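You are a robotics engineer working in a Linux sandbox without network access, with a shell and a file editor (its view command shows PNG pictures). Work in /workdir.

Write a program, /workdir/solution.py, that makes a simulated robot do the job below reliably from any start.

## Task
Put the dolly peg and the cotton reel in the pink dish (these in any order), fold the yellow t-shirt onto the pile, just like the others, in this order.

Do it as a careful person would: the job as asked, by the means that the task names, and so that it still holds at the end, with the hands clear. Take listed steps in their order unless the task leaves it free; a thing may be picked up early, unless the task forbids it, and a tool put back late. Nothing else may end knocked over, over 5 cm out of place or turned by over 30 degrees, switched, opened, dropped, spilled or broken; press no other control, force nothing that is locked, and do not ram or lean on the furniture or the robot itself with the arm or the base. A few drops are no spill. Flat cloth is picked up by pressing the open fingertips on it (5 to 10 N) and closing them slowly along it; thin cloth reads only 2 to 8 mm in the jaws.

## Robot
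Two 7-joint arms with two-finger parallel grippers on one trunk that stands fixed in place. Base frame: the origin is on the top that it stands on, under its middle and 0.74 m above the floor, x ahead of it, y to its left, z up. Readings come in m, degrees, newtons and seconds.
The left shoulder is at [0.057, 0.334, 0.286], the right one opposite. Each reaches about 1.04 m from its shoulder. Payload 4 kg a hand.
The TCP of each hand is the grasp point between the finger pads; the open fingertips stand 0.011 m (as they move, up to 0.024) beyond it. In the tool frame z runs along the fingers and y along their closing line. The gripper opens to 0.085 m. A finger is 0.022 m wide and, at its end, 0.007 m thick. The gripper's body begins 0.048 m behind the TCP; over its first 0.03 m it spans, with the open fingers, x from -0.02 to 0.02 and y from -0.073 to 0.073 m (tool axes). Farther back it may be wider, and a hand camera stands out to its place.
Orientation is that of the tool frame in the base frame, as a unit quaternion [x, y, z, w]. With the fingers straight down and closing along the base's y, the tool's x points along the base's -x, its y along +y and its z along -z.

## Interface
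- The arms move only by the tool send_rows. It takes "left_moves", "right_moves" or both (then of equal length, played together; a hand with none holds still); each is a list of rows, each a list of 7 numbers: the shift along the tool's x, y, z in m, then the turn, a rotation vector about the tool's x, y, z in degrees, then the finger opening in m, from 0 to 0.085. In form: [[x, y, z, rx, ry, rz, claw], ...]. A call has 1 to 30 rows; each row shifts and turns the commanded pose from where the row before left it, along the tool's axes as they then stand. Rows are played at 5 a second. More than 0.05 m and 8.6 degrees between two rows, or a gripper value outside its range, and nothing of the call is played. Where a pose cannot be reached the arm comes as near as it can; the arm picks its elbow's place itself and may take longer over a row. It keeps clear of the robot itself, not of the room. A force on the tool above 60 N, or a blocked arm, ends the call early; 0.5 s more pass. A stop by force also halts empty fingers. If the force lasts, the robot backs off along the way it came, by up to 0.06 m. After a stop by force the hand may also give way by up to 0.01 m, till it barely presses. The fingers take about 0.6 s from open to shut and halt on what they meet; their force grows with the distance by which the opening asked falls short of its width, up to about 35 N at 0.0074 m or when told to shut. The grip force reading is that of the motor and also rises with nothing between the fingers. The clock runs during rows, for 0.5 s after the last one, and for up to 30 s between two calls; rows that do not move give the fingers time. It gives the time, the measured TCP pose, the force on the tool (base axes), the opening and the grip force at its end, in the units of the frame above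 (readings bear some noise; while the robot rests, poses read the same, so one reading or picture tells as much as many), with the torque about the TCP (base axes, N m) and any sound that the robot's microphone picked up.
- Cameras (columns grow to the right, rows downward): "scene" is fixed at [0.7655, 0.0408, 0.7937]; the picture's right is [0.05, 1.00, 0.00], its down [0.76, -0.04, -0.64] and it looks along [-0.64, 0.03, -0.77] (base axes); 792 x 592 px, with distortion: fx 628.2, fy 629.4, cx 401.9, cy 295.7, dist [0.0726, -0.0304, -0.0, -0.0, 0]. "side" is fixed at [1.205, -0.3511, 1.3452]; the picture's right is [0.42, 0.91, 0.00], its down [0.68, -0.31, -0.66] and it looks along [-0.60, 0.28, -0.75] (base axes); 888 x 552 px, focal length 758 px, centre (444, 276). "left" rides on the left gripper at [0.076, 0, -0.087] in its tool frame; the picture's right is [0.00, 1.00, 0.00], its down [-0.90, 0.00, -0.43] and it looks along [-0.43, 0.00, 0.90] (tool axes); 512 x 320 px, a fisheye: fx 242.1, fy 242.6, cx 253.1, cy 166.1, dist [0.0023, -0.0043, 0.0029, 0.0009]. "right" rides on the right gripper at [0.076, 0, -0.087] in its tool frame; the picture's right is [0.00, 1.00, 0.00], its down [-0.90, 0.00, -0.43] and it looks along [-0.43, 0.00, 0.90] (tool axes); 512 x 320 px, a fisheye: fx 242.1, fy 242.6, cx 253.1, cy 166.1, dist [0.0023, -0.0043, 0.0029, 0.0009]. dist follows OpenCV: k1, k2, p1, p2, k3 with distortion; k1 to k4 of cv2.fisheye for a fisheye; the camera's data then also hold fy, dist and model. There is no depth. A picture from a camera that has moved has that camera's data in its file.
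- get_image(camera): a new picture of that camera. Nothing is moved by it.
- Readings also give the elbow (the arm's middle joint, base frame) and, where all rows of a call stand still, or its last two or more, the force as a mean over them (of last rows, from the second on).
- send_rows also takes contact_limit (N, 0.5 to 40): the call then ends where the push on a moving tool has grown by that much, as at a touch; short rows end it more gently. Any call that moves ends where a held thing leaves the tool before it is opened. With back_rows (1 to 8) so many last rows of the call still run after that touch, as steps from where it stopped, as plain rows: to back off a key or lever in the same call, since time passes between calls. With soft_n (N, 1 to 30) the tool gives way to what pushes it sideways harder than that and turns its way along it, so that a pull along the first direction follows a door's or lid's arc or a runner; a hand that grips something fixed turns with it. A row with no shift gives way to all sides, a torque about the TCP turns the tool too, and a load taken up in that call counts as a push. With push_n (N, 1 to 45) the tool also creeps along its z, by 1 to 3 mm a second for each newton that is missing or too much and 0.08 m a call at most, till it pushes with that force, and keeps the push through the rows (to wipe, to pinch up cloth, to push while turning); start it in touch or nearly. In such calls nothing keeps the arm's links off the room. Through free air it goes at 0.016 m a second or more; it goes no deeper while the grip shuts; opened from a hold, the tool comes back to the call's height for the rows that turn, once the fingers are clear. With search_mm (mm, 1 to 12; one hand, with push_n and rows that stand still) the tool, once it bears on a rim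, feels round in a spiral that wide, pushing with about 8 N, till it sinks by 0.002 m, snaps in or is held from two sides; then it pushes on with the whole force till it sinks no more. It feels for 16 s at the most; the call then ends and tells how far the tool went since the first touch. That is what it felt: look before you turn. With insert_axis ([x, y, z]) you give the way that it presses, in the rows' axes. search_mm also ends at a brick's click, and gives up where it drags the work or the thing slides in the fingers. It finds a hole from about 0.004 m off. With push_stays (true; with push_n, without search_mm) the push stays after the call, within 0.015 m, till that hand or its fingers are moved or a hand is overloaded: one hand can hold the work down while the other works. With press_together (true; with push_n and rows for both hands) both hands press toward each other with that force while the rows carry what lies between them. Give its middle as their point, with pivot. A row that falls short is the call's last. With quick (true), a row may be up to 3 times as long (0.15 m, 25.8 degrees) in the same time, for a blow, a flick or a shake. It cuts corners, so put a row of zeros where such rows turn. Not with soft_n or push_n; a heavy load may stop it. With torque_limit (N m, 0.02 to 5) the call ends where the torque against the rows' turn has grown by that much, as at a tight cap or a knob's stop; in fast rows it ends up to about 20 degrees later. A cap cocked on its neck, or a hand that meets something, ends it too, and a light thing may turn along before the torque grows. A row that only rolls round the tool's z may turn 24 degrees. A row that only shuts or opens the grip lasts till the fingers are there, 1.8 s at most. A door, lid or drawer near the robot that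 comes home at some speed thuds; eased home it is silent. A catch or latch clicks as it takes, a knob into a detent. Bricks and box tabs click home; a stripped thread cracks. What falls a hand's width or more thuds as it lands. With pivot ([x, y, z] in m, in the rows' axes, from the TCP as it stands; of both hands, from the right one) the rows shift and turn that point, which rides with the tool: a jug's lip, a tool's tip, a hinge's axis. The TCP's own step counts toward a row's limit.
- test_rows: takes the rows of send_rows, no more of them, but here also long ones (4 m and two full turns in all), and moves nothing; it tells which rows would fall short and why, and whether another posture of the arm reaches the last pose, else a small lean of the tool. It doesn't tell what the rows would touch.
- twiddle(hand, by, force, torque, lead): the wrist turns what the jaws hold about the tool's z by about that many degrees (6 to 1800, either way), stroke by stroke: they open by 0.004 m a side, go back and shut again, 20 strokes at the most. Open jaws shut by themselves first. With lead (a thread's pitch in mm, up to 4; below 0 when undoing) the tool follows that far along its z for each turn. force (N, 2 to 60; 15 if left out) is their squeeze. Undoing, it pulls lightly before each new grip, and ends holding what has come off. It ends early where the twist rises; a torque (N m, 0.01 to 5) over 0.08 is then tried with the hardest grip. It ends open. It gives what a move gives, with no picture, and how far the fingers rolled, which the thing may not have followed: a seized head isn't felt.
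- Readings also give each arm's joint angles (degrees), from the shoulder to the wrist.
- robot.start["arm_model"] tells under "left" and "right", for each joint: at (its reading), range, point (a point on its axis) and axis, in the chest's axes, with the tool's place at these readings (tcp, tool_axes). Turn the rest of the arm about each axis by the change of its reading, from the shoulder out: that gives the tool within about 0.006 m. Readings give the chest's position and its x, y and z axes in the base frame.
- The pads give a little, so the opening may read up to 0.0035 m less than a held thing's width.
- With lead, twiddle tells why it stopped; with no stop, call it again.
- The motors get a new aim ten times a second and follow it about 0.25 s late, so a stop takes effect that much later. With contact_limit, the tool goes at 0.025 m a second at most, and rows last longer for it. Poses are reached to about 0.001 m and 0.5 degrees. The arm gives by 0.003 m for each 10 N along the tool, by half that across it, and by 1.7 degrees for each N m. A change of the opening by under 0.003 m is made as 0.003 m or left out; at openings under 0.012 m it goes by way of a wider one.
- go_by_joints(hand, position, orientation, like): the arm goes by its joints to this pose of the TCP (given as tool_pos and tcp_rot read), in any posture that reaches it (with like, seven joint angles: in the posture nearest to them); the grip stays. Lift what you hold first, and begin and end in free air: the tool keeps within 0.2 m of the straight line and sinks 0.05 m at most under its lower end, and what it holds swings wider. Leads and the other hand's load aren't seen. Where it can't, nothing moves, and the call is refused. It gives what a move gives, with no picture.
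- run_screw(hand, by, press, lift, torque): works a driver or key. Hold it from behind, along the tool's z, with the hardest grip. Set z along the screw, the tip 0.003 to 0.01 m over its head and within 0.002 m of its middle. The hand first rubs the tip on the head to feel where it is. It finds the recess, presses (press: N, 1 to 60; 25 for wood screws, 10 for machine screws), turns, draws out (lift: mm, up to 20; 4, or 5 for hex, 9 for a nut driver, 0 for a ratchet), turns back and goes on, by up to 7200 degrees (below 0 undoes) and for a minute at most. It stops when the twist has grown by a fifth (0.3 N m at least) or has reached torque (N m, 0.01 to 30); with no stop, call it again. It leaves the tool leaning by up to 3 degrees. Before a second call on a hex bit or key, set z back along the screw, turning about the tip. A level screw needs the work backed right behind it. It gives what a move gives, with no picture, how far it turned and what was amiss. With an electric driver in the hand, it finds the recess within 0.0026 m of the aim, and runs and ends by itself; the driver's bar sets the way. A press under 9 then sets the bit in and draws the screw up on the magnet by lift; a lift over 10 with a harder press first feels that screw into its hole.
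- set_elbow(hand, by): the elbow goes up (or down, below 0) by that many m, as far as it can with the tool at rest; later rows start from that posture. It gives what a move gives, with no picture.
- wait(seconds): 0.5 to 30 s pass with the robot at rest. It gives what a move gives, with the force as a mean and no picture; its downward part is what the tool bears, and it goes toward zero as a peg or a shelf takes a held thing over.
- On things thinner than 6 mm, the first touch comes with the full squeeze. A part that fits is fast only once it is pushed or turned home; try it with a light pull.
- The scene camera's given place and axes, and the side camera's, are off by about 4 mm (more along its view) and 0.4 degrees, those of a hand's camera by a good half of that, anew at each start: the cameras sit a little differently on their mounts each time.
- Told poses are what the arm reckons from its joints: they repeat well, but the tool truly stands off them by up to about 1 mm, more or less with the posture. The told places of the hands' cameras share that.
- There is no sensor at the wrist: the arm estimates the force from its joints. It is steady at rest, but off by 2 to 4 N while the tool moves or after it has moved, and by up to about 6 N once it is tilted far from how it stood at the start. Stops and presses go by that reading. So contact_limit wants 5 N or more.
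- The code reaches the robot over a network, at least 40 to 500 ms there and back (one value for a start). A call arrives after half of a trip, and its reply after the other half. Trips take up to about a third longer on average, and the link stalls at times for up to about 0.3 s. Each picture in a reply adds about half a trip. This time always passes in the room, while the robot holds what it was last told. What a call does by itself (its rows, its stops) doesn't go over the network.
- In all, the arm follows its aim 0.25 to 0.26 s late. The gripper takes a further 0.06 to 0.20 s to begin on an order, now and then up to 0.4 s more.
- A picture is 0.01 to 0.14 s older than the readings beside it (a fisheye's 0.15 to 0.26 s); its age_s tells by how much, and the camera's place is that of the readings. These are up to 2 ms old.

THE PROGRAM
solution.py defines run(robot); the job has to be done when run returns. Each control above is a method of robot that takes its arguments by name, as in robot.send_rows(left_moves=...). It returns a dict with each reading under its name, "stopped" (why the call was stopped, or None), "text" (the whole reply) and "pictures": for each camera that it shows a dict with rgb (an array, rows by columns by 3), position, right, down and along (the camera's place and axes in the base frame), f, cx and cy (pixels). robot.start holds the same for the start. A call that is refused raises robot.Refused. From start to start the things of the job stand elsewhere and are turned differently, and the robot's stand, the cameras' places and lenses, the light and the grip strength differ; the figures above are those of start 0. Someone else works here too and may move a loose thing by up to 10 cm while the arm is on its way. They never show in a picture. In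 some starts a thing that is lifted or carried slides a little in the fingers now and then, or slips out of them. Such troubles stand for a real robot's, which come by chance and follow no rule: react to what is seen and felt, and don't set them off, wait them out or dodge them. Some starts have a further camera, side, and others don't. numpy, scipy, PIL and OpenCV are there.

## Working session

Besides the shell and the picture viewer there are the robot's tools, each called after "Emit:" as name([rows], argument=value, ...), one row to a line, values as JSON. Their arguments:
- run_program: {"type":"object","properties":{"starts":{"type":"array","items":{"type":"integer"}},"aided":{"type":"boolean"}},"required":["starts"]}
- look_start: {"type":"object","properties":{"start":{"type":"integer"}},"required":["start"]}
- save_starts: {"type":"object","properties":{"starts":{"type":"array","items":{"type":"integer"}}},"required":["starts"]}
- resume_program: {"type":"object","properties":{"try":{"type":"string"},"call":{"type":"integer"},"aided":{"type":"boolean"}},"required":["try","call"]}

Start 0 reads:
time: 0.0
left_tool_pos: [0.4693, 0.2733, 0.2757]
left_tcp_rot: [-0.001, 1.0, 0.0, -0.001]
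left_force: [0.0, 0.0, 0.0]
left_ft_torque: [0.0, 0.0, 0.0]
left_opening: 0.0851
left_finger_force: 0.0
left_joint angles: [-35.8, 31.0, -68.7, 91.8, 29.4, 77.6, 143.4]
left_elbow: [0.2259, 0.4621, 0.65]
right_tool_pos: [0.4355, -0.1494, 0.27]
right_tcp_rot: [0.0, 1.0, -0.001, 0.001]
right_force: [0.0, 0.0, 0.0]
right_ft_torque: [0.0, 0.0, 0.0]
right_opening: 0.0851
right_finger_force: 0.1
right_joint angles: [-0.2, 20.5, -35.7, 92.6, 12.6, 70.9, 142.1]
right_elbow: [0.204, -0.3371, 0.681]
chest position: [0.0, -0.0, 0.2859]
chest axes: [[1.0, 0.0, 0.0], [0.0, 1.0, 0.0], [0.0, 0.0, 1.0]]
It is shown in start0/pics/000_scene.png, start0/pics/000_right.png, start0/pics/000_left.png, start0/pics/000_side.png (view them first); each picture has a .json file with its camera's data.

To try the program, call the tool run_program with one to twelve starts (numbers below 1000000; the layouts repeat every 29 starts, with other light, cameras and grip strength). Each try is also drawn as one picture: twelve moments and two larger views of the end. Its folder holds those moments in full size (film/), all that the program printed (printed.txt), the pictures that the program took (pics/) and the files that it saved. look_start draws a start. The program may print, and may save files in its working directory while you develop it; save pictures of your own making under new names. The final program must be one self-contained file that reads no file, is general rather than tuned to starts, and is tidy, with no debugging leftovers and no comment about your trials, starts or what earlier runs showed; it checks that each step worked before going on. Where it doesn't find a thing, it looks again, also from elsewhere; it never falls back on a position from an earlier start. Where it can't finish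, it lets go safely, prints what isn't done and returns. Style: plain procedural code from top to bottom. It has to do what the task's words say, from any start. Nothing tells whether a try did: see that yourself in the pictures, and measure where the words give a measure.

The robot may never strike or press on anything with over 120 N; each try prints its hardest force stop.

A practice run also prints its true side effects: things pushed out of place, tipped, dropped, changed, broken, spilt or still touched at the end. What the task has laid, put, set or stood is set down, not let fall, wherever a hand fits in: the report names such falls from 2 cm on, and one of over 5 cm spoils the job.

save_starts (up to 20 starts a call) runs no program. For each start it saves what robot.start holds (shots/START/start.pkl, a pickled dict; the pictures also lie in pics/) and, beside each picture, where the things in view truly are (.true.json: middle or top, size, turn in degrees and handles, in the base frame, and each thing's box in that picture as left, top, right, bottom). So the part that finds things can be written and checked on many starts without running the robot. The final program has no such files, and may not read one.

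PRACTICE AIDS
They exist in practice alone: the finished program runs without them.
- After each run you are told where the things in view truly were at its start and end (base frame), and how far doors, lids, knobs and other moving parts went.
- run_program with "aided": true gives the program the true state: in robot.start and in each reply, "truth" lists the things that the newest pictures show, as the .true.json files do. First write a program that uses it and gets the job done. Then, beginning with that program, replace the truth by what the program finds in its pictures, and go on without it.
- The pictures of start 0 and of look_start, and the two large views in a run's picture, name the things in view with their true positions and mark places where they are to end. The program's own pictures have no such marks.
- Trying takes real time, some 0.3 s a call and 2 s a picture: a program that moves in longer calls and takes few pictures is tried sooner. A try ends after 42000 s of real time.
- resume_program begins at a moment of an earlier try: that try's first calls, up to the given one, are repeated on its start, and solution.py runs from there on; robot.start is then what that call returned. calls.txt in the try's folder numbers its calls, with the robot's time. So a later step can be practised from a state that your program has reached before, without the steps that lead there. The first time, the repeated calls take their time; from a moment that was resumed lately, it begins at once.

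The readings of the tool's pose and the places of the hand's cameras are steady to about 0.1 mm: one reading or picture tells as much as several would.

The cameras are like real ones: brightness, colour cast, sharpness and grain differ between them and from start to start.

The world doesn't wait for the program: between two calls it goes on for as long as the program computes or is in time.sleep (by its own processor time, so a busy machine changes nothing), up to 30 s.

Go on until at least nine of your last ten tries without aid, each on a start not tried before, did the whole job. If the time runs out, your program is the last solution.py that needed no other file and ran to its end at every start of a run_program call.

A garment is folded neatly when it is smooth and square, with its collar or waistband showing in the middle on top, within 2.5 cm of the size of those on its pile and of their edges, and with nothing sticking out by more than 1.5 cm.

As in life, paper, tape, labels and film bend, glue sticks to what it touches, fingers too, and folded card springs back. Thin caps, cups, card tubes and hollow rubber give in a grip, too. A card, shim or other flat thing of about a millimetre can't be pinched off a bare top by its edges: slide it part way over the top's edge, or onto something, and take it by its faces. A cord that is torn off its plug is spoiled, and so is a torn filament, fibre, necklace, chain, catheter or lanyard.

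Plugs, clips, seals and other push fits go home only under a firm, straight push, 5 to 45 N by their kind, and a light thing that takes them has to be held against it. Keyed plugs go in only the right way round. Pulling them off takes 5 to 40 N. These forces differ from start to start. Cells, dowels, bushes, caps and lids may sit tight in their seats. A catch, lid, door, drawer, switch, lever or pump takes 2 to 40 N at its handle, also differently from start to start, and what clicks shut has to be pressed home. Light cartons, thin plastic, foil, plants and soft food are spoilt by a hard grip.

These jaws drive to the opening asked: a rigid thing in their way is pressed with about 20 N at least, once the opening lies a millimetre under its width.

```bash
cd /workdir; ls -laR . | head -50; cat start0/pics/*.json; nproc; free -g; python3 -c "import cv2, scipy, numpy; print(cv2.__version__, scipy.__version__, numpy.__version__)"; pip list 2>/dev/null
```

```text
.:
total 16
drwxr-xr-x  4 agent agent 4096 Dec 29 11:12 .
drwxr-xr-x 22 root  root  4096 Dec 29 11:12 ..
drwxr-xr-x  2 agent agent 4096 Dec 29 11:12 pics
drwxr-xr-x  3 agent agent 4096 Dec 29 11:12 start0

./pics:
total 8
drwxr-xr-x 2 agent agent 4096 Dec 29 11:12 .
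drwxr-xr-x 4 agent agent 4096 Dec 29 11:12 ..

./start0:
total 12
drwxr-xr-x 3 agent agent 4096 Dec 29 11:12 .
drwxr-xr-x 4 agent agent 4096 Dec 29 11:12 ..
drwxr-xr-x 2 agent agent 4096 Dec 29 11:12 pics

./start0/pics:
total 1552
drwxr-xr-x 2 agent agent   4096 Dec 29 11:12 .
drwxr-xr-x 3 agent agent   4096 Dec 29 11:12 ..
-rw-r--r-- 1 agent agent    273 Jan  1  1970 000_left.json
-rw-r--r-- 1 agent agent 219596 Jan  1  1970 000_left.png
-rw-r--r-- 1 agent agent    271 Jan  1  1970 000_right.json
-rw-r--r-- 1 agent agent 242553 Jan  1  1970 000_right.png
-rw-r--r-- 1 agent agent    271 Jan  1  1970 000_scene.json
-rw-r--r-- 1 agent agent 500704 Jan  1  1970 000_scene.png
-rw-r--r-- 1 agent agent    196 Jan  1  1970 000_side.json
-rw-r--r-- 1 agent agent 590867 Jan  1  1970 000_side.png
{"position": [0.3931, 0.2718, 0.3629], "right": [-0.0012, 1.0, -0.0029], "down": [0.9034, 0.0022, 0.4288], "along": [0.4288, -0.0021, -0.9034], "f": 242.1, "cx": 253.1, "cy": 166.1, "fy": 242.6, "dist": [0.0023, -0.0043, 0.0029, 0.0009], "model": "fisheye", "age_s": 0.199}{"position": [0.3599, -0.1504, 0.357], "right": [-0.0009, 1.0, -0.003], "down": [0.9022, 0.002, 0.4316], "along": [0.4316, -0.0024, -0.9022], "f": 242.1, "cx": 253.1, "cy": 166.1, "fy": 242.6, "dist": [0.0023, -0.0043, 0.0029, 0.0009], "model": "fisheye", "age_s": 0.201}{"position": [0.7655, 0.0408, 0.7937], "right": [0.0531, 0.9986, 0.0], "down": [0.7647, -0.0406, -0.6431], "along": [-0.6422, 0.0341, -0.7658], "f": 628.2, "cx": 401.9, "cy": 295.7, "fy": 629.4, "dist": [0.0726, -0.0304, -0.0, -0.0, 0], "model": "radial", "age_s": 0.106}{"position": [1.205, -0.3511, 1.3452], "right": [0.4171, 0.9089, 0.0], "down": [0.6826, -0.3133, -0.6603], "along": [-0.6001, 0.2754, -0.751], "f": 758.3, "cx": 444.0, "cy": 276.0, "age_s":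 0.121}2
               total        used        free      shared  buff/cache   available
Mem:               3           0           3           0           0           3
Swap:              0           0           0
4.12.0 1.16.1 2.3.5
```

View /workdir/start0/pics/000_scene.png

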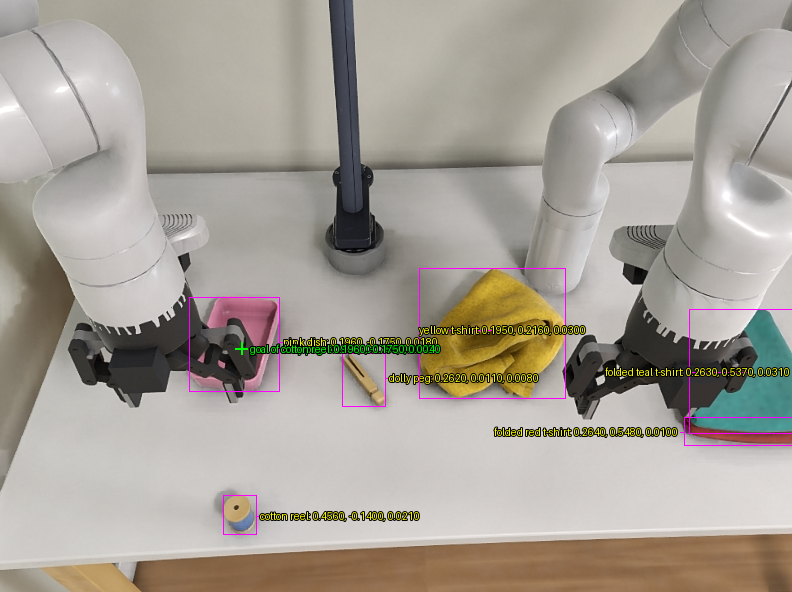

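View /workdir/start0/pics/000_side.png

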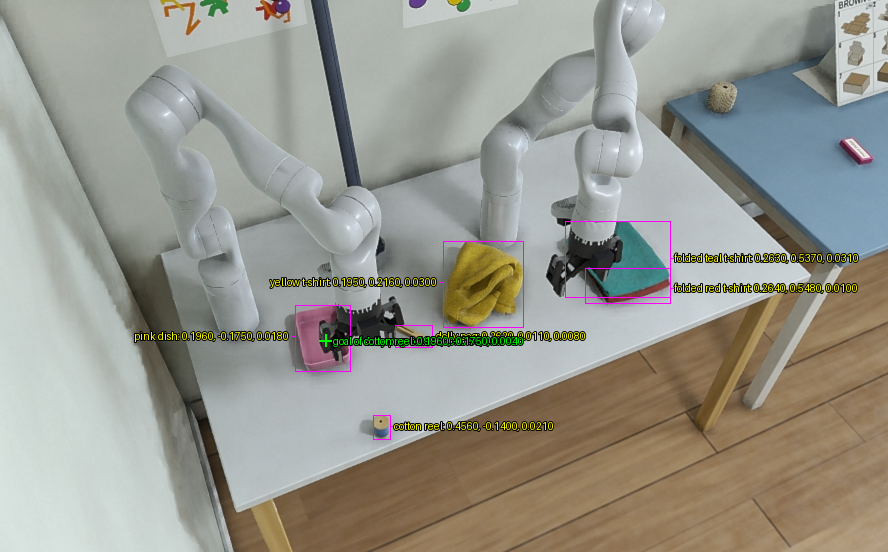

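View /workdir/start0/pics/000_left.png

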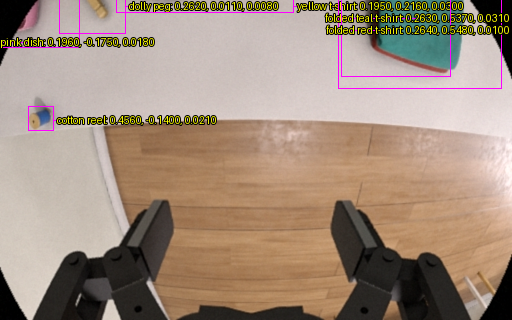

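View /workdir/start0/pics/000_right.png

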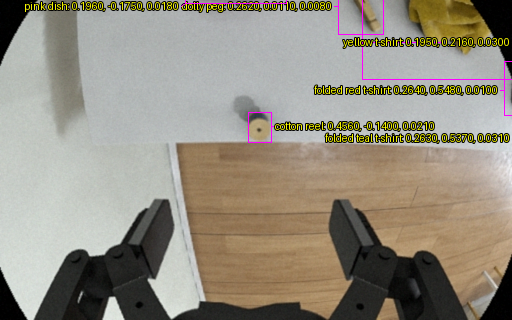

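Emit:
save_starts(starts=[0,1,2,3,4,5,6,7,8,9,10,11,12,13,14,15,16,17,18,19])

```text
shots/0: start.pkl, pics/000_scene.true.json, pics/000_right.true.json, pics/000_left.true.json, pics/000_side.true.json
shots/1: start.pkl, pics/000_scene.true.json, pics/000_right.true.json, pics/000_left.true.json, pics/000_side.true.json
shots/2: start.pkl, pics/000_scene.true.json, pics/000_right.true.json, pics/000_left.true.json, pics/000_side.true.json
shots/3: start.pkl, pics/000_scene.true.json, pics/000_right.true.json, pics/000_left.true.json, pics/000_side.true.json
shots/4: start.pkl, pics/000_scene.true.json, pics/000_right.true.json, pics/000_left.true.json, pics/000_side.true.json
shots/5: start.pkl, pics/000_scene.true.json, pics/000_right.true.json, pics/000_left.true.json, pics/000_side.true.json
shots/6: start.pkl, pics/000_scene.true.json, pics/000_right.true.json, pics/000_left.true.json, pics/000_side.true.json
shots/7: start.pkl, pics/000_scene.true.json, pics/000_right.true.json, pics/000_left.true.json, pics/000_side.true.json
shots/8: start.pkl, pics/000_scene.true.json, pics/000_right.true.json, pics/000_left.true.json, pics/000_side.true.json
shots/9: start.pkl, pics/000_scene.true.json, pics/000_right.true.json, pics/000_left.true.json, pics/000_side.true.json
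shots/10: start.pkl, pics/000_scene.true.json, pics/000_right.true.json, pics/000_left.true.json, pics/000_side.true.json
shots/11: start.pkl, pics/000_scene.true.json, pics/000_right.true.json, pics/000_left.true.json, pics/000_side.true.json
shots/12: start.pkl, pics/000_scene.true.json, pics/000_right.true.json, pics/000_left.true.json, pics/000_side.true.json
shots/13: start.pkl, pics/000_scene.true.json, pics/000_right.true.json, pics/000_left.true.json, pics/000_side.true.json
shots/14: start.pkl, pics/000_scene.true.json, pics/000_right.true.json, pics/000_left.true.json, pics/000_side.true.json
shots/15: start.pkl, pics/000_scene.true.json, pics/000_right.true.json, pics/000_left.true.json, pics/000_side.true.json
shots/16: start.pkl, pics/000_scene.true.json, pics/000_right.true.json, pics/000_left.true.json, pics/000_side.true.json
shots/17: start.pkl, pics/000_scene.true.json, pics/000_right.true.json, pics/000_left.true.json, pics/000_side.true.json
shots/18: start.pkl, pics/000_scene.true.json, pics/000_right.true.json, pics/000_left.true.json, pics/000_side.true.json
shots/19: start.pkl, pics/000_scene.true.json, pics/000_right.true.json, pics/000_left.true.json, pics/000_side.true.json
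```

```bash
cd /workdir; ls shots/0 shots/0/pics shots/1/pics; cat shots/0/pics/000_scene.true.json; echo; python3 -c "
import pickle
d=pickle.load(open('shots/0/start.pkl','rb'))
for k,v in d.items():
    if k=='pictures':
        for c,p in v.items(): print(c,{a:(b if a!='rgb' else b.shape) for a,b in p.items()})
    else: print(k,':',v)
"
```

```text
shots/0:
pics
start.pkl

shots/0/pics:
000_left.json
000_left.png
000_left.true.json
000_right.json
000_right.png
000_right.true.json
000_scene.json
000_scene.png
000_scene.true.json
000_side.json
000_side.png
000_side.true.json

shots/1/pics:
000_left.json
000_left.png
000_left.true.json
000_right.json
000_right.png
000_right.true.json
000_scene.json
000_scene.png
000_scene.true.json
000_side.json
000_side.png
000_side.true.json
{"time_s": 0.0, "things": [{"name": "dolly peg", "centre": [0.262, 0.011, 0.008], "size": [0.096, 0.016, 0.016], "yaw": -147.0, "tilt": 0, "foot_top_z": [0.0, 0.016], "box": [342, 353, 385, 406]}, {"name": "dolly dish", "top": [0.196, -0.175, 0.004], "size": [0.086, 0.136], "yaw": 81.0}, {"name": "cotton reel", "centre": [0.456, -0.14, 0.021], "size": [0.032, 0.032, 0.042], "yaw": 151.0, "tilt": 0, "foot_top_z": [0.0, 0.042], "box": [223, 495, 256, 534]}, {"name": "yellow t-shirt", "centre": [0.195, 0.216, 0.03], "corners": [[0.096, 0.219, 0.05], [0.24, 0.095, 0.018], [0.299, 0.249, 0.002], [0.201, 0.315, 0.035]], "top_z": 0.078, "own_corners": [[0.231, 0.226, 0.002], [0.255, 0.173, 0.002], [0.25, 0.214, 0.023], [0.167, 0.197, 0.001]], "lies_open": 0.21, "neck": [0.203, 0.144, 0.003], "box": [419, 268, 565, 398]}, {"name": "pink dish", "centre": [0.196, -0.175, 0.018], "size": [0.1, 0.15, 0.035], "yaw": 81.0, "tilt": 0, "foot_top_z": [0.0, 0.035], "box": [189, 297, 279, 391]}, {"name": "folded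 teal t-shirt", "centre": [0.263, 0.537, 0.031], "size": [0.189, 0.229, 0.021], "yaw": 88.0, "tilt": 0, "foot_top_z": [0.021, 0.042], "box": [689, 309, 809, 433]}, {"name": "folded red t-shirt", "centre": [0.264, 0.548, 0.01], "size": [0.189, 0.229, 0.021], "yaw": 85.0, "tilt": 0, "foot_top_z": [-0.002, 0.022], "box": [684, 417, 809, 445]}]}
stopped : None
text : time: 0.0
left_tool_pos: [0.4693, 0.2733, 0.2757]
left_tcp_rot: [-0.001, 1.0, 0.0, -0.001]
left_force: [0.0, 0.0, 0.0]
left_ft_torque: [0.0, 0.0, 0.0]
left_opening: 0.0851
left_finger_force: 0.0
left_joint angles: [-35.8, 31.0, -68.7, 91.8, 29.4, 77.6, 143.4]
left_elbow: [0.2259, 0.4621, 0.65]
right_tool_pos: [0.4355, -0.1494, 0.27]
right_tcp_rot: [0.0, 1.0, -0.001, 0.001]
right_force: [0.0, 0.0, 0.0]
right_ft_torque: [0.0, 0.0, 0.0]
right_opening: 0.0851
right_finger_force: 0.1
right_joint angles: [-0.2, 20.5, -35.7, 92.6, 12.6, 70.9, 142.1]
right_elbow: [0.204, -0.3371, 0.681]
chest position: [0.0, -0.0, 0.2859]
chest axes: [[1.0, 0.0, 0.0], [0.0, 1.0, 0.0], [0.0, 0.0, 1.0]]
time : 0.0
left_tool_pos : [0.4693, 0.2733, 0.2757]
left_tcp_rot : [-0.001, 1.0, 0.0, -0.001]
left_force : [0.0, 0.0, 0.0]
left_ft_torque : [0.0, 0.0, 0.0]
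left_opening : 0.0851
left_finger_force : 0.0
left_joint angles : [-35.8, 31.0, -68.7, 91.8, 29.4, 77.6, 143.4]
left_elbow : [0.2259, 0.4621, 0.65]
right_tool_pos : [0.4355, -0.1494, 0.27]
right_tcp_rot : [0.0, 1.0, -0.001, 0.001]
right_force : [0.0, 0.0, 0.0]
right_ft_torque : [0.0, 0.0, 0.0]
right_opening : 0.0851
right_finger_force : 0.1
right_joint angles : [-0.2, 20.5, -35.7, 92.6, 12.6, 70.9, 142.1]
right_elbow : [0.204, -0.3371, 0.681]
chest position : [0.0, -0.0, 0.2859]
chest axes : [[1.0, 0.0, 0.0], [0.0, 1.0, 0.0], [0.0, 0.0, 1.0]]
scene {'position': array([0.7655, 0.0408, 0.7937]), 'right': array([0.0531, 0.9986, 0.    ]), 'down': array([ 0.7647, -0.0406, -0.6431]), 'along': array([-0.6422,  0.0341, -0.7658]), 'f': 628.2, 'cx': 401.9, 'cy': 295.7, 'fy': 629.4, 'dist': array([ 0.0726, -0.0304, -0.    , -0.    ,  0.    ]), 'model': 'radial', 'age_s': 0.106, 'rgb': (592, 792, 3)}
right {'position': array([ 0.3599, -0.1504,  0.357 ]), 'right': array([-9.e-04,  1.e+00, -3.e-03]), 'down': array([0.9022, 0.002 , 0.4316]), 'along': array([ 0.4316, -0.0024, -0.9022]), 'f': 242.1, 'cx': 253.1, 'cy': 166.1, 'fy': 242.6, 'dist': array([ 0.0023, -0.0043,  0.0029,  0.0009]), 'model': 'fisheye', 'age_s': 0.201, 'rgb': (320, 512, 3)}
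left {'position': array([0.3931, 0.2718, 0.3629]), 'right': array([-0.0012,  1.    , -0.0029]), 'down': array([0.9034, 0.0022, 0.4288]), 'along': array([ 0.4288, -0.0021, -0.9034]), 'f': 242.1, 'cx': 253.1, 'cy': 166.1, 'fy': 242.6, 'dist': array([ 0.0023, -0.0043,  0.0029,  0.0009]), 'model': 'fisheye', 'age_s': 0.199, 'rgb': (320, 512, 3)}
side {'position': array([ 1.205 , -0.3511,  1.3452]), 'right': array([0.4171, 0.9089, 0.    ]), 'down': array([ 0.6826, -0.3133, -0.6603]), 'along': array([-0.6001,  0.2754, -0.751 ]), 'f': 758.3, 'cx': 444.0, 'cy': 276.0, 'age_s': 0.121, 'rgb': (552, 888, 3)}
arm_model : {'left': {'at': [-35.84, 31.0, -68.68, 91.81, 29.36, 77.65, 143.4], 'range': [[-175.0, 175.0], [-126.0, 126.0], [-175.0, 175.0], [2.0, 145.0], [-175.0, 175.0], [-117.0, 117.0], [-175.0, 175.0]], 'point': [[0.06, 0.33, -0.1283], [0.0569, 0.3344, 0.0], [0.141, 0.403, 0.1804], [0.226, 0.4616, 0.3637], [0.3868, 0.3354, 0.3222], [0.4698, 0.2737, 0.2995], [0.4695, 0.2734, 0.132]], 'axis': [[0.0, 0.0, -1.0], [-0.5856, 0.8106, 0.0], [0.4175, 0.3016, 0.8571], [0.4343, 0.7623, -0.4798], [0.7846, -0.5818, -0.2142], [0.5955, 0.8034, -0.0011], [-0.0009, -0.0007, -1.0]], 'slides': [False, False, False, False, False, False, False], 'tcp': [0.4694, 0.2733, -0.01], 'tool_axes': [[-1.0, -0.001, 0.0009], [-0.001, 1.0, -0.0007], [-0.0009, -0.0007, -1.0]]}, 'right': {'at': [-0.16, 20.53, -35.66, 92.57, 12.62, 70.86, 142.12], 'range': [[-175.0, 175.0], [-126.0, 126.0], [-175.0, 175.0], [2.0, 145.0], [-175.0, 175.0], [-117.0, 117.0], [-175.0, 175.0]], 'point': [[0.06, -0.33, -0.1283], [0.06, -0.3354, 0.0], [0.1338, -0.342, 0.197], [0.2041, -0.337, 0.3954], [0.3561, -0.2108, 0.3286], [0.435, -0.1492, 0.2939], [0.4353, -0.1492, 0.1265]], 'axis': [[0.0, 0.0, 1.0], [0.0027, 1.0, 0.0], [-0.3508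, 0.001, -0.9365], [-0.5437, 0.814, 0.2045], [-0.7459, -0.5804, 0.3268], [-0.6146, 0.7888, -0.0021], [-0.0022, 0.001, 1.0]], 'slides': [False, False, False, False, False, False, False], 'tcp': [0.4356, -0.1494, -0.0156], 'tool_axes': [[-1.0, -0.0008, -0.0022], [-0.0008, 1.0, -0.001], [0.0022, -0.001, -1.0]]}}
```

Emit:
save_starts(starts=[20,21,22,23,24,25,26,27,28])

```text
shots/20: start.pkl, pics/000_scene.true.json, pics/000_right.true.json, pics/000_left.true.json, pics/000_side.true.json
shots/21: start.pkl, pics/000_scene.true.json, pics/000_right.true.json, pics/000_left.true.json, pics/000_side.true.json
shots/22: start.pkl, pics/000_scene.true.json, pics/000_right.true.json, pics/000_left.true.json, pics/000_side.true.json
shots/23: start.pkl, pics/000_scene.true.json, pics/000_right.true.json, pics/000_left.true.json, pics/000_side.true.json
shots/24: start.pkl, pics/000_scene.true.json, pics/000_right.true.json, pics/000_left.true.json, pics/000_side.true.json
shots/25: start.pkl, pics/000_scene.true.json, pics/000_right.true.json, pics/000_left.true.json, pics/000_side.true.json
shots/26: start.pkl, pics/000_scene.true.json, pics/000_right.true.json, pics/000_left.true.json, pics/000_side.true.json
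shots/27: start.pkl, pics/000_scene.true.json, pics/000_right.true.json, pics/000_left.true.json, pics/000_side.true.json
shots/28: start.pkl, pics/000_scene.true.json, pics/000_right.true.json, pics/000_left.true.json, pics/000_side.true.json
```

```bash
cd /workdir; mkdir -p tmp; cat > tmp/mont.py <<'E'
import sys,cv2,numpy as np
def mont(files,out,cols,w,labels=None):
    ims=[]
    for i,f in enumerate(files):
        im=cv2.imread(f) if isinstance(f,str) else f
        if im is None: im=np.zeros((300,400,3),np.uint8)
        h=int(im.shape[0]*w/im.shape[1]); im=cv2.resize(im,(w,h),interpolation=cv2.INTER_AREA)
        if labels: cv2.putText(im,str(labels[i]),(4,16),0,0.55,(0,0,255),2)
        ims.append(im)
    H=max(i.shape[0] for i in ims)
    ims=[cv2.copyMakeBorder(i,0,H-i.shape[0],0,0,0) for i in ims]
    while len(ims)%cols: ims.append(np.zeros_like(ims[0]))
    cv2.imwrite(out,np.vstack([np.hstack(ims[i:i+cols]) for i in range(0,len(ims),cols)]))
if __name__=='__main__':
    import os
    mont(sys.argv[4:],sys.argv[1],int(sys.argv[2]),int(sys.argv[3]),[os.path.basename(f)[:-4] for f in sys.argv[4:]])
E
python3 -c "
import sys; sys.path.insert(0,'tmp')
from mont import mont
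mont([f'shots/{i}/pics/000_scene.png' for i in range(15)],'tmp/a.png',4,480,list(range(15)))
mont([f'shots/{i}/pics/000_scene.png' for i in range(15,29)],'tmp/b.png',4,480,list(range(15,29)))
import json,glob,pickle
for i in range(29):
    d=pickle.load(open(f'shots/{i}/start.pkl','rb'))
    T={}
    for f in glob.glob(f'shots/{i}/pics/*.true.json'):
        for t in json.load(open(f))['things']: T[t['name']]=t
    print(i,list(d['pictures']),d['pictures']['scene']['position'],d['arm_model']['left']['point'][0],d['arm_model']['right']['point'][0])
    print('    ',' | '.join(f\"{n} {t.get('centre',t.get('top'))} {t.get('size','')} {t.get('yaw','')} {t.get('lies_open','')}\" for n,t in T.items() if n!='dolly dish'))
"
```

```text
0 ['scene', 'right', 'left', 'side'] [0.7655 0.0408 0.7937] [0.06, 0.33, -0.1283] [0.06, -0.33, -0.1283]
     dolly peg [0.262, 0.011, 0.008] [0.096, 0.016, 0.016] -147.0  | cotton reel [0.456, -0.14, 0.021] [0.032, 0.032, 0.042] 151.0  | yellow t-shirt [0.195, 0.216, 0.03]   0.21 | pink dish [0.196, -0.175, 0.018] [0.1, 0.15, 0.035] 81.0  | folded teal t-shirt [0.263, 0.537, 0.031] [0.189, 0.229, 0.021] 88.0  | folded red t-shirt [0.264, 0.548, 0.01] [0.189, 0.229, 0.021] 85.0 
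1 ['scene', 'right', 'left', 'side'] [0.3155 0.8501 0.6094] [0.06, 0.33, -0.1283] [0.06, -0.33, -0.1283]
     dolly peg [0.364, 0.21, 0.008] [0.096, 0.016, 0.016] 56.0  | cotton reel [0.396, -0.108, 0.021] [0.032, 0.032, 0.042] -3.0  | yellow t-shirt [0.241, 0.323, 0.03]   0.21 | pink dish [0.239, -0.111, 0.018] [0.1, 0.15, 0.035] -123.0 
2 ['scene', 'right', 'left', 'side'] [ 1.1434 -0.7993  0.884 ] [0.06, 0.33, -0.1283] [0.06, -0.33, -0.1283]
     dolly peg [0.332, -0.478, 0.008] [0.096, 0.016, 0.016] -92.0  | cotton reel [0.255, -0.532, 0.021] [0.032, 0.032, 0.042] 122.0  | yellow t-shirt [0.233, -0.248, 0.03]   0.21 | folded teal t-shirt [0.288, -0.005, 0.031] [0.189, 0.229, 0.021] 121.0  | folded red t-shirt [0.286, 0.006, 0.01] [0.189, 0.229, 0.021] 118.0  | pink dish [0.116, -0.61, 0.018] [0.1, 0.15, 0.035] 77.0 
3 ['scene', 'right', 'left', 'side'] [ 0.7977 -0.1271  0.6554] [0.06, 0.33, -0.1283] [0.06, -0.33, -0.1283]
     dolly peg [0.228, -0.098, 0.008] [0.096, 0.016, 0.016] -114.0  | cotton reel [0.383, 0.076, 0.021] [0.032, 0.032, 0.042] 2.0  | yellow t-shirt [0.123, 0.164, 0.03]   0.21
4 ['scene', 'right', 'left', 'side'] [ 0.8412 -0.5643  0.751 ] [0.06, 0.33, -0.1283] [0.06, -0.33, -0.1283]
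     dolly peg [0.356, -0.562, 0.008] [0.096, 0.016, 0.016] -73.0  | cotton reel [0.418, -0.512, 0.021] [0.032, 0.032, 0.042] -90.0  | yellow t-shirt [0.274, -0.351, 0.03]   0.21 | folded teal t-shirt [0.239, -0.029, 0.031] [0.189, 0.229, 0.021] 103.0  | folded red t-shirt [0.237, -0.027, 0.01] [0.189, 0.229, 0.021] 101.0  | pink dish [0.164, -0.517, 0.018] [0.1, 0.15, 0.035] 106.0 
5 ['scene', 'right', 'left', 'side'] [0.2132 0.5672 0.905 ] [0.06, 0.33, -0.1283] [0.06, -0.33, -0.1283]
     dolly peg [0.273, -0.037, 0.008] [0.096, 0.016, 0.016] -178.0  | cotton reel [0.198, 0.028, 0.021] [0.032, 0.032, 0.042] 69.0  | yellow t-shirt [0.16, 0.196, 0.03]   0.21 | folded teal t-shirt [0.294, 0.516, 0.031] [0.189, 0.229, 0.021] 76.0  | folded red t-shirt [0.298, 0.526, 0.01] [0.189, 0.229, 0.021] 74.0  | pink dish [0.184, -0.187, 0.018] [0.1, 0.15, 0.035] 55.0 
6 ['scene', 'right', 'left', 'side'] [0.7905 0.0181 0.7584] [0.06, 0.33, -0.1283] [0.06, -0.33, -0.1283]
     dolly peg [0.35, -0.181, 0.008] [0.096, 0.016, 0.016] -3.0  | cotton reel [0.337, -0.053, 0.021] [0.032, 0.032, 0.042] -52.0  | yellow t-shirt [0.229, 0.139, 0.03]   0.21 | pink dish [0.173, -0.025, 0.018] [0.1, 0.15, 0.035] 75.0  | folded teal t-shirt [0.258, 0.537, 0.031] [0.189, 0.229, 0.021] 96.0 
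7 ['scene', 'right', 'left', 'side'] [-0.1064 -0.39    0.7984] [0.06, 0.33, -0.1283] [0.06, -0.33, -0.1283]
     dolly peg [0.385, -0.119, 0.008] [0.096, 0.016, 0.016] 137.0  | cotton reel [0.438, -0.032, 0.021] [0.032, 0.032, 0.042] 32.0  | yellow t-shirt [0.272, 0.126, 0.03]   0.21 | pink dish [0.232, -0.152, 0.018] [0.1, 0.15, 0.035] -23.0  | folded teal t-shirt [0.316, 0.405, 0.031] [0.189, 0.229, 0.021] 83.0  | folded red t-shirt [0.318, 0.419, 0.01] [0.189, 0.229, 0.021] 80.0 
8 ['scene', 'right', 'left', 'side'] [ 0.0855 -0.8067  0.8785] [0.06, 0.33, -0.1283] [0.06, -0.33, -0.1283]
     dolly peg [0.197, -0.478, 0.008] [0.096, 0.016, 0.016] -76.0  | cotton reel [0.33, -0.339, 0.021] [0.032, 0.032, 0.042] -158.0  | yellow t-shirt [0.204, -0.147, 0.03]   0.21 | pink dish [0.315, -0.603, 0.018] [0.1, 0.15, 0.035] -79.0  | folded teal t-shirt [0.211, 0.062, 0.031] [0.189, 0.229, 0.021] 73.0  | folded red t-shirt [0.216, 0.069, 0.01] [0.189, 0.229, 0.021] 70.0 
9 ['scene', 'right', 'left', 'side'] [0.7368 0.0591 0.7467] [0.06, 0.33, -0.1283] [0.06, -0.33, -0.1283]
     dolly peg [0.377, -0.073, 0.008] [0.096, 0.016, 0.016] 111.0  | cotton reel [0.417, 0.034, 0.021] [0.032, 0.032, 0.042] -26.0  | yellow t-shirt [0.222, 0.185, 0.03]   0.21 | pink dish [0.249, -0.108, 0.018] [0.1, 0.15, 0.035] -176.0  | folded teal t-shirt [0.268, 0.395, 0.031] [0.189, 0.229, 0.021] 106.0  | folded red t-shirt [0.265, 0.398, 0.01] [0.189, 0.229, 0.021] 104.0 
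10 ['scene', 'right', 'left', 'side'] [0.3255 0.8096 0.8964] [0.06, 0.33, -0.1283] [0.06, -0.33, -0.1283]
     dolly peg [0.215, 0.386, 0.008] [0.096, 0.016, 0.016] 4.0  | cotton reel [0.02, 0.546, 0.021] [0.032, 0.032, 0.042] -80.0  | yellow t-shirt [0.207, 0.194, 0.03]   0.21 | folded teal t-shirt [0.224, -0.053, 0.031] [0.189, 0.229, 0.021] -92.0  | folded red t-shirt [0.223, -0.064, 0.01] [0.189, 0.229, 0.021] -95.0  | pink dish [0.203, 0.555, 0.018] [0.1, 0.15, 0.035] -119.0 
11 ['scene', 'right', 'left', 'side'] [-0.3121  0.0965  0.8704] [0.06, 0.33, -0.1283] [0.06, -0.33, -0.1283]
     dolly peg [0.075, 0.591, 0.008] [0.096, 0.016, 0.016] 163.0  | cotton reel [0.01, 0.532, 0.021] [0.032, 0.032, 0.042] 93.0  | yellow t-shirt [0.244, 0.286, 0.03]   0.21 | folded teal t-shirt [0.233, 0.045, 0.031] [0.189, 0.229, 0.021] -77.0  | folded red t-shirt [0.235, 0.043, 0.01] [0.189, 0.229, 0.021] -80.0  | pink dish [0.231, 0.674, 0.018] [0.1, 0.15, 0.035] -104.0 
12 ['scene', 'right', 'left', 'side'] [0.6378 0.3919 0.8999] [0.06, 0.33, -0.1283] [0.06, -0.33, -0.1283]
     dolly peg [0.257, -0.032, 0.008] [0.096, 0.016, 0.016] 54.0  | cotton reel [0.403, 0.057, 0.021] [0.032, 0.032, 0.042] 106.0  | yellow t-shirt [0.261, 0.247, 0.03]   0.21 | folded teal t-shirt [0.259, 0.602, 0.031] [0.189, 0.229, 0.021] 91.0  | folded red t-shirt [0.259, 0.61, 0.01] [0.189, 0.229, 0.021] 89.0 
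13 ['scene', 'right', 'left', 'side'] [ 0.9629 -0.4441  0.6738] [0.06, 0.33, -0.1283] [0.06, -0.33, -0.1283]
     dolly peg [0.356, -0.163, 0.008] [0.096, 0.016, 0.016] -58.0  | cotton reel [0.376, -0.356, 0.021] [0.032, 0.032, 0.042] 53.0  | yellow t-shirt [0.234, 0.029, 0.03]   0.21 | pink dish [0.225, -0.389, 0.018] [0.1, 0.15, 0.035] 121.0 
14 ['scene', 'right', 'left', 'side'] [ 1.0615 -0.0824  1.0715] [0.06, 0.33, -0.1283] [0.06, -0.33, -0.1283]
     dolly peg [0.252, -0.085, 0.008] [0.096, 0.016, 0.016] 71.0  | cotton reel [0.259, 0.07, 0.021] [0.032, 0.032, 0.042] 95.0  | yellow t-shirt [0.213, 0.312, 0.03]   0.21 | folded teal t-shirt [0.205, 0.537, 0.031] [0.189, 0.229, 0.021] 72.0  | folded red t-shirt [0.21, 0.543, 0.01] [0.189, 0.229, 0.021] 69.0  | pink dish [0.111, -0.125, 0.018] [0.1, 0.15, 0.035] 107.0 
15 ['scene', 'right', 'left', 'side'] [ 0.8873 -0.089   0.7404] [0.06, 0.33, -0.1283] [0.06, -0.33, -0.1283]
     dolly peg [0.356, -0.566, 0.008] [0.096, 0.016, 0.016] -22.0  | cotton reel [0.21, -0.497, 0.021] [0.032, 0.032, 0.042] -100.0  | yellow t-shirt [0.253, -0.33, 0.03]   0.21 | folded teal t-shirt [0.229, 0.114, 0.031] [0.189, 0.229, 0.021] 112.0 
16 ['scene', 'right', 'left', 'side'] [ 0.7464 -0.0469  0.8692] [0.06, 0.33, -0.1283] [0.06, -0.33, -0.1283]
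     dolly peg [0.374, -0.701, 0.008] [0.096, 0.016, 0.016] -104.0  | cotton reel [0.419, -0.473, 0.021] [0.032, 0.032, 0.042] -131.0  | yellow t-shirt [0.219, -0.254, 0.03]   0.21 | pink dish [0.187, -0.573, 0.018] [0.1, 0.15, 0.035] 117.0  | folded teal t-shirt [0.243, -0.019, 0.031] [0.189, 0.229, 0.021] 103.0  | folded red t-shirt [0.241, -0.017, 0.01] [0.189, 0.229, 0.021] 101.0 
17 ['scene', 'right', 'left', 'side'] [0.8471 0.2474 0.7235] [0.06, 0.33, -0.1283] [0.06, -0.33, -0.1283]
     dolly peg [0.363, 0.143, 0.008] [0.096, 0.016, 0.016] 85.0  | cotton reel [0.399, 0.033, 0.021] [0.032, 0.032, 0.042] 167.0  | yellow t-shirt [0.26, 0.284, 0.03]   0.21 | pink dish [0.225, -0.164, 0.018] [0.1, 0.15, 0.035] 136.0  | folded teal t-shirt [0.205, 0.546, 0.031] [0.189, 0.229, 0.021] 100.0  | folded red t-shirt [0.203, 0.548, 0.01] [0.189, 0.229, 0.021] 97.0 
18 ['scene', 'right', 'left', 'side'] [0.875  0.2651 0.7734] [0.06, 0.33, -0.1283] [0.06, -0.33, -0.1283]
     dolly peg [0.412, 0.048, 0.008] [0.096, 0.016, 0.016] -53.0  | cotton reel [0.325, 0.071, 0.021] [0.032, 0.032, 0.042] 18.0  | yellow t-shirt [0.269, 0.243, 0.03]   0.21 | pink dish [0.164, -0.086, 0.018] [0.1, 0.15, 0.035] -174.0 
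19 ['scene', 'right', 'left', 'side'] [ 0.7832 -0.3376  0.647 ] [0.06, 0.33, -0.1283] [0.06, -0.33, -0.1283]
     dolly peg [0.387, -0.09, 0.008] [0.096, 0.016, 0.016] 171.0  | cotton reel [0.289, -0.127, 0.021] [0.032, 0.032, 0.042] 1.0  | yellow t-shirt [0.203, 0.141, 0.03]   0.21 | pink dish [0.153, -0.198, 0.018] [0.1, 0.15, 0.035] 74.0 
20 ['scene', 'right', 'left', 'side'] [ 0.7928 -0.2503  0.5903] [0.06, 0.33, -0.1283] [0.06, -0.33, -0.1283]
     dolly peg [0.293, -0.187, 0.008] [0.096, 0.016, 0.016] 58.0  | cotton reel [0.334, -0.014, 0.021] [0.032, 0.032, 0.042] -174.0  | yellow t-shirt [0.198, 0.226, 0.03]   0.21 | folded teal t-shirt [0.29, 0.472, 0.031] [0.189, 0.229, 0.021] 102.0  | folded red t-shirt [0.288, 0.474, 0.01] [0.189, 0.229, 0.021] 99.0  | pink dish [0.139, -0.114, 0.018] [0.1, 0.15, 0.035] 114.0 
21 ['scene', 'right', 'left', 'side'] [0.289  0.6437 0.7126] [0.06, 0.33, -0.1283] [0.06, -0.33, -0.1283]
     dolly peg [0.367, -0.065, 0.008] [0.096, 0.016, 0.016] 5.0  | cotton reel [0.44, 0.101, 0.021] [0.032, 0.032, 0.042] 165.0  | yellow t-shirt [0.217, 0.256, 0.03]   0.21 | pink dish [0.21, -0.186, 0.018] [0.1, 0.15, 0.035] 173.0 
22 ['scene', 'right', 'left', 'side'] [0.8023 0.4493 0.597 ] [0.06, 0.33, -0.1283] [0.06, -0.33, -0.1283]
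     dolly peg [0.2, -0.17, 0.008] [0.096, 0.016, 0.016] 52.0  | cotton reel [0.384, -0.172, 0.021] [0.032, 0.032, 0.042] -170.0  | yellow t-shirt [0.264, 0.256, 0.03]   0.21 | pink dish [0.366, 0.003, 0.018] [0.1, 0.15, 0.035] -108.0 
23 ['scene', 'right', 'left', 'side'] [1.2269 0.1938 0.7912] [0.06, 0.33, -0.1283] [0.06, -0.33, -0.1283]
     dolly peg [0.382, 0.052, 0.008] [0.096, 0.016, 0.016] 46.0  | cotton reel [0.44, -0.077, 0.021] [0.032, 0.032, 0.042] -168.0  | yellow t-shirt [0.244, 0.278, 0.03]   0.21 | folded teal t-shirt [0.197, 0.537, 0.031] [0.189, 0.229, 0.021] 57.0  | folded red t-shirt [0.205, 0.539, 0.01] [0.189, 0.229, 0.021] 55.0  | pink dish [0.116, -0.181, 0.018] [0.1, 0.15, 0.035] 83.0 
24 ['scene', 'right', 'left', 'side'] [0.885  0.2796 0.5671] [0.06, 0.33, -0.1283] [0.06, -0.33, -0.1283]
     dolly peg [0.371, -0.146, 0.008] [0.096, 0.016, 0.016] 83.0  | cotton reel [0.346, -0.057, 0.021] [0.032, 0.032, 0.042] 70.0  | yellow t-shirt [0.235, 0.241, 0.03]   0.21 | pink dish [0.232, -0.064, 0.018] [0.1, 0.15, 0.035] 26.0  | folded teal t-shirt [0.227, 0.483, 0.031] [0.189, 0.229, 0.021] 92.0  | folded red t-shirt [0.228, 0.49, 0.01] [0.189, 0.229, 0.021] 90.0 
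25 ['scene', 'right', 'left', 'side'] [ 1.0674 -0.2863  0.6368] [0.06, 0.33, -0.1283] [0.06, -0.33, -0.1283]
     dolly peg [0.411, -0.553, 0.008] [0.096, 0.016, 0.016] -171.0  | cotton reel [0.404, -0.35, 0.021] [0.032, 0.032, 0.042] 80.0  | yellow t-shirt [0.224, -0.249, 0.03]   0.21 | pink dish [0.241, -0.586, 0.018] [0.1, 0.15, 0.035] -33.0 
26 ['scene', 'right', 'left', 'side'] [0.9501 0.2985 1.0698] [0.06, 0.33, -0.1283] [0.06, -0.33, -0.1283]
     dolly peg [0.197, -0.225, 0.008] [0.096, 0.016, 0.016] -105.0  | cotton reel [0.356, -0.146, 0.021] [0.032, 0.032, 0.042] 51.0  | yellow t-shirt [0.159, 0.19, 0.03]   0.21 | pink dish [0.222, -0.07, 0.018] [0.1, 0.15, 0.035] -50.0 
27 ['scene', 'right', 'left', 'side'] [ 0.8551 -0.2287  0.6593] [0.06, 0.33, -0.1283] [0.06, -0.33, -0.1283]
     dolly peg [0.325, 0.037, 0.008] [0.096, 0.016, 0.016] 34.0  | cotton reel [0.327, 0.123, 0.021] [0.032, 0.032, 0.042] 42.0  | yellow t-shirt [0.219, 0.295, 0.03]   0.21 | folded teal t-shirt [0.276, 0.601, 0.031] [0.189, 0.229, 0.021] 63.0  | folded red t-shirt [0.283, 0.602, 0.01] [0.189, 0.229, 0.021] 61.0  | pink dish [0.21, -0.107, 0.018] [0.1, 0.15, 0.035] 129.0 
28 ['scene', 'right', 'left', 'side'] [0.3068 0.8672 0.949 ] [0.06, 0.33, -0.1283] [0.06, -0.33, -0.1283]
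     dolly peg [0.376, -0.037, 0.008] [0.096, 0.016, 0.016] -164.0  | cotton reel [0.274, 0.014, 0.021] [0.032, 0.032, 0.042] -164.0  | yellow t-shirt [0.257, 0.232, 0.03]   0.21
```

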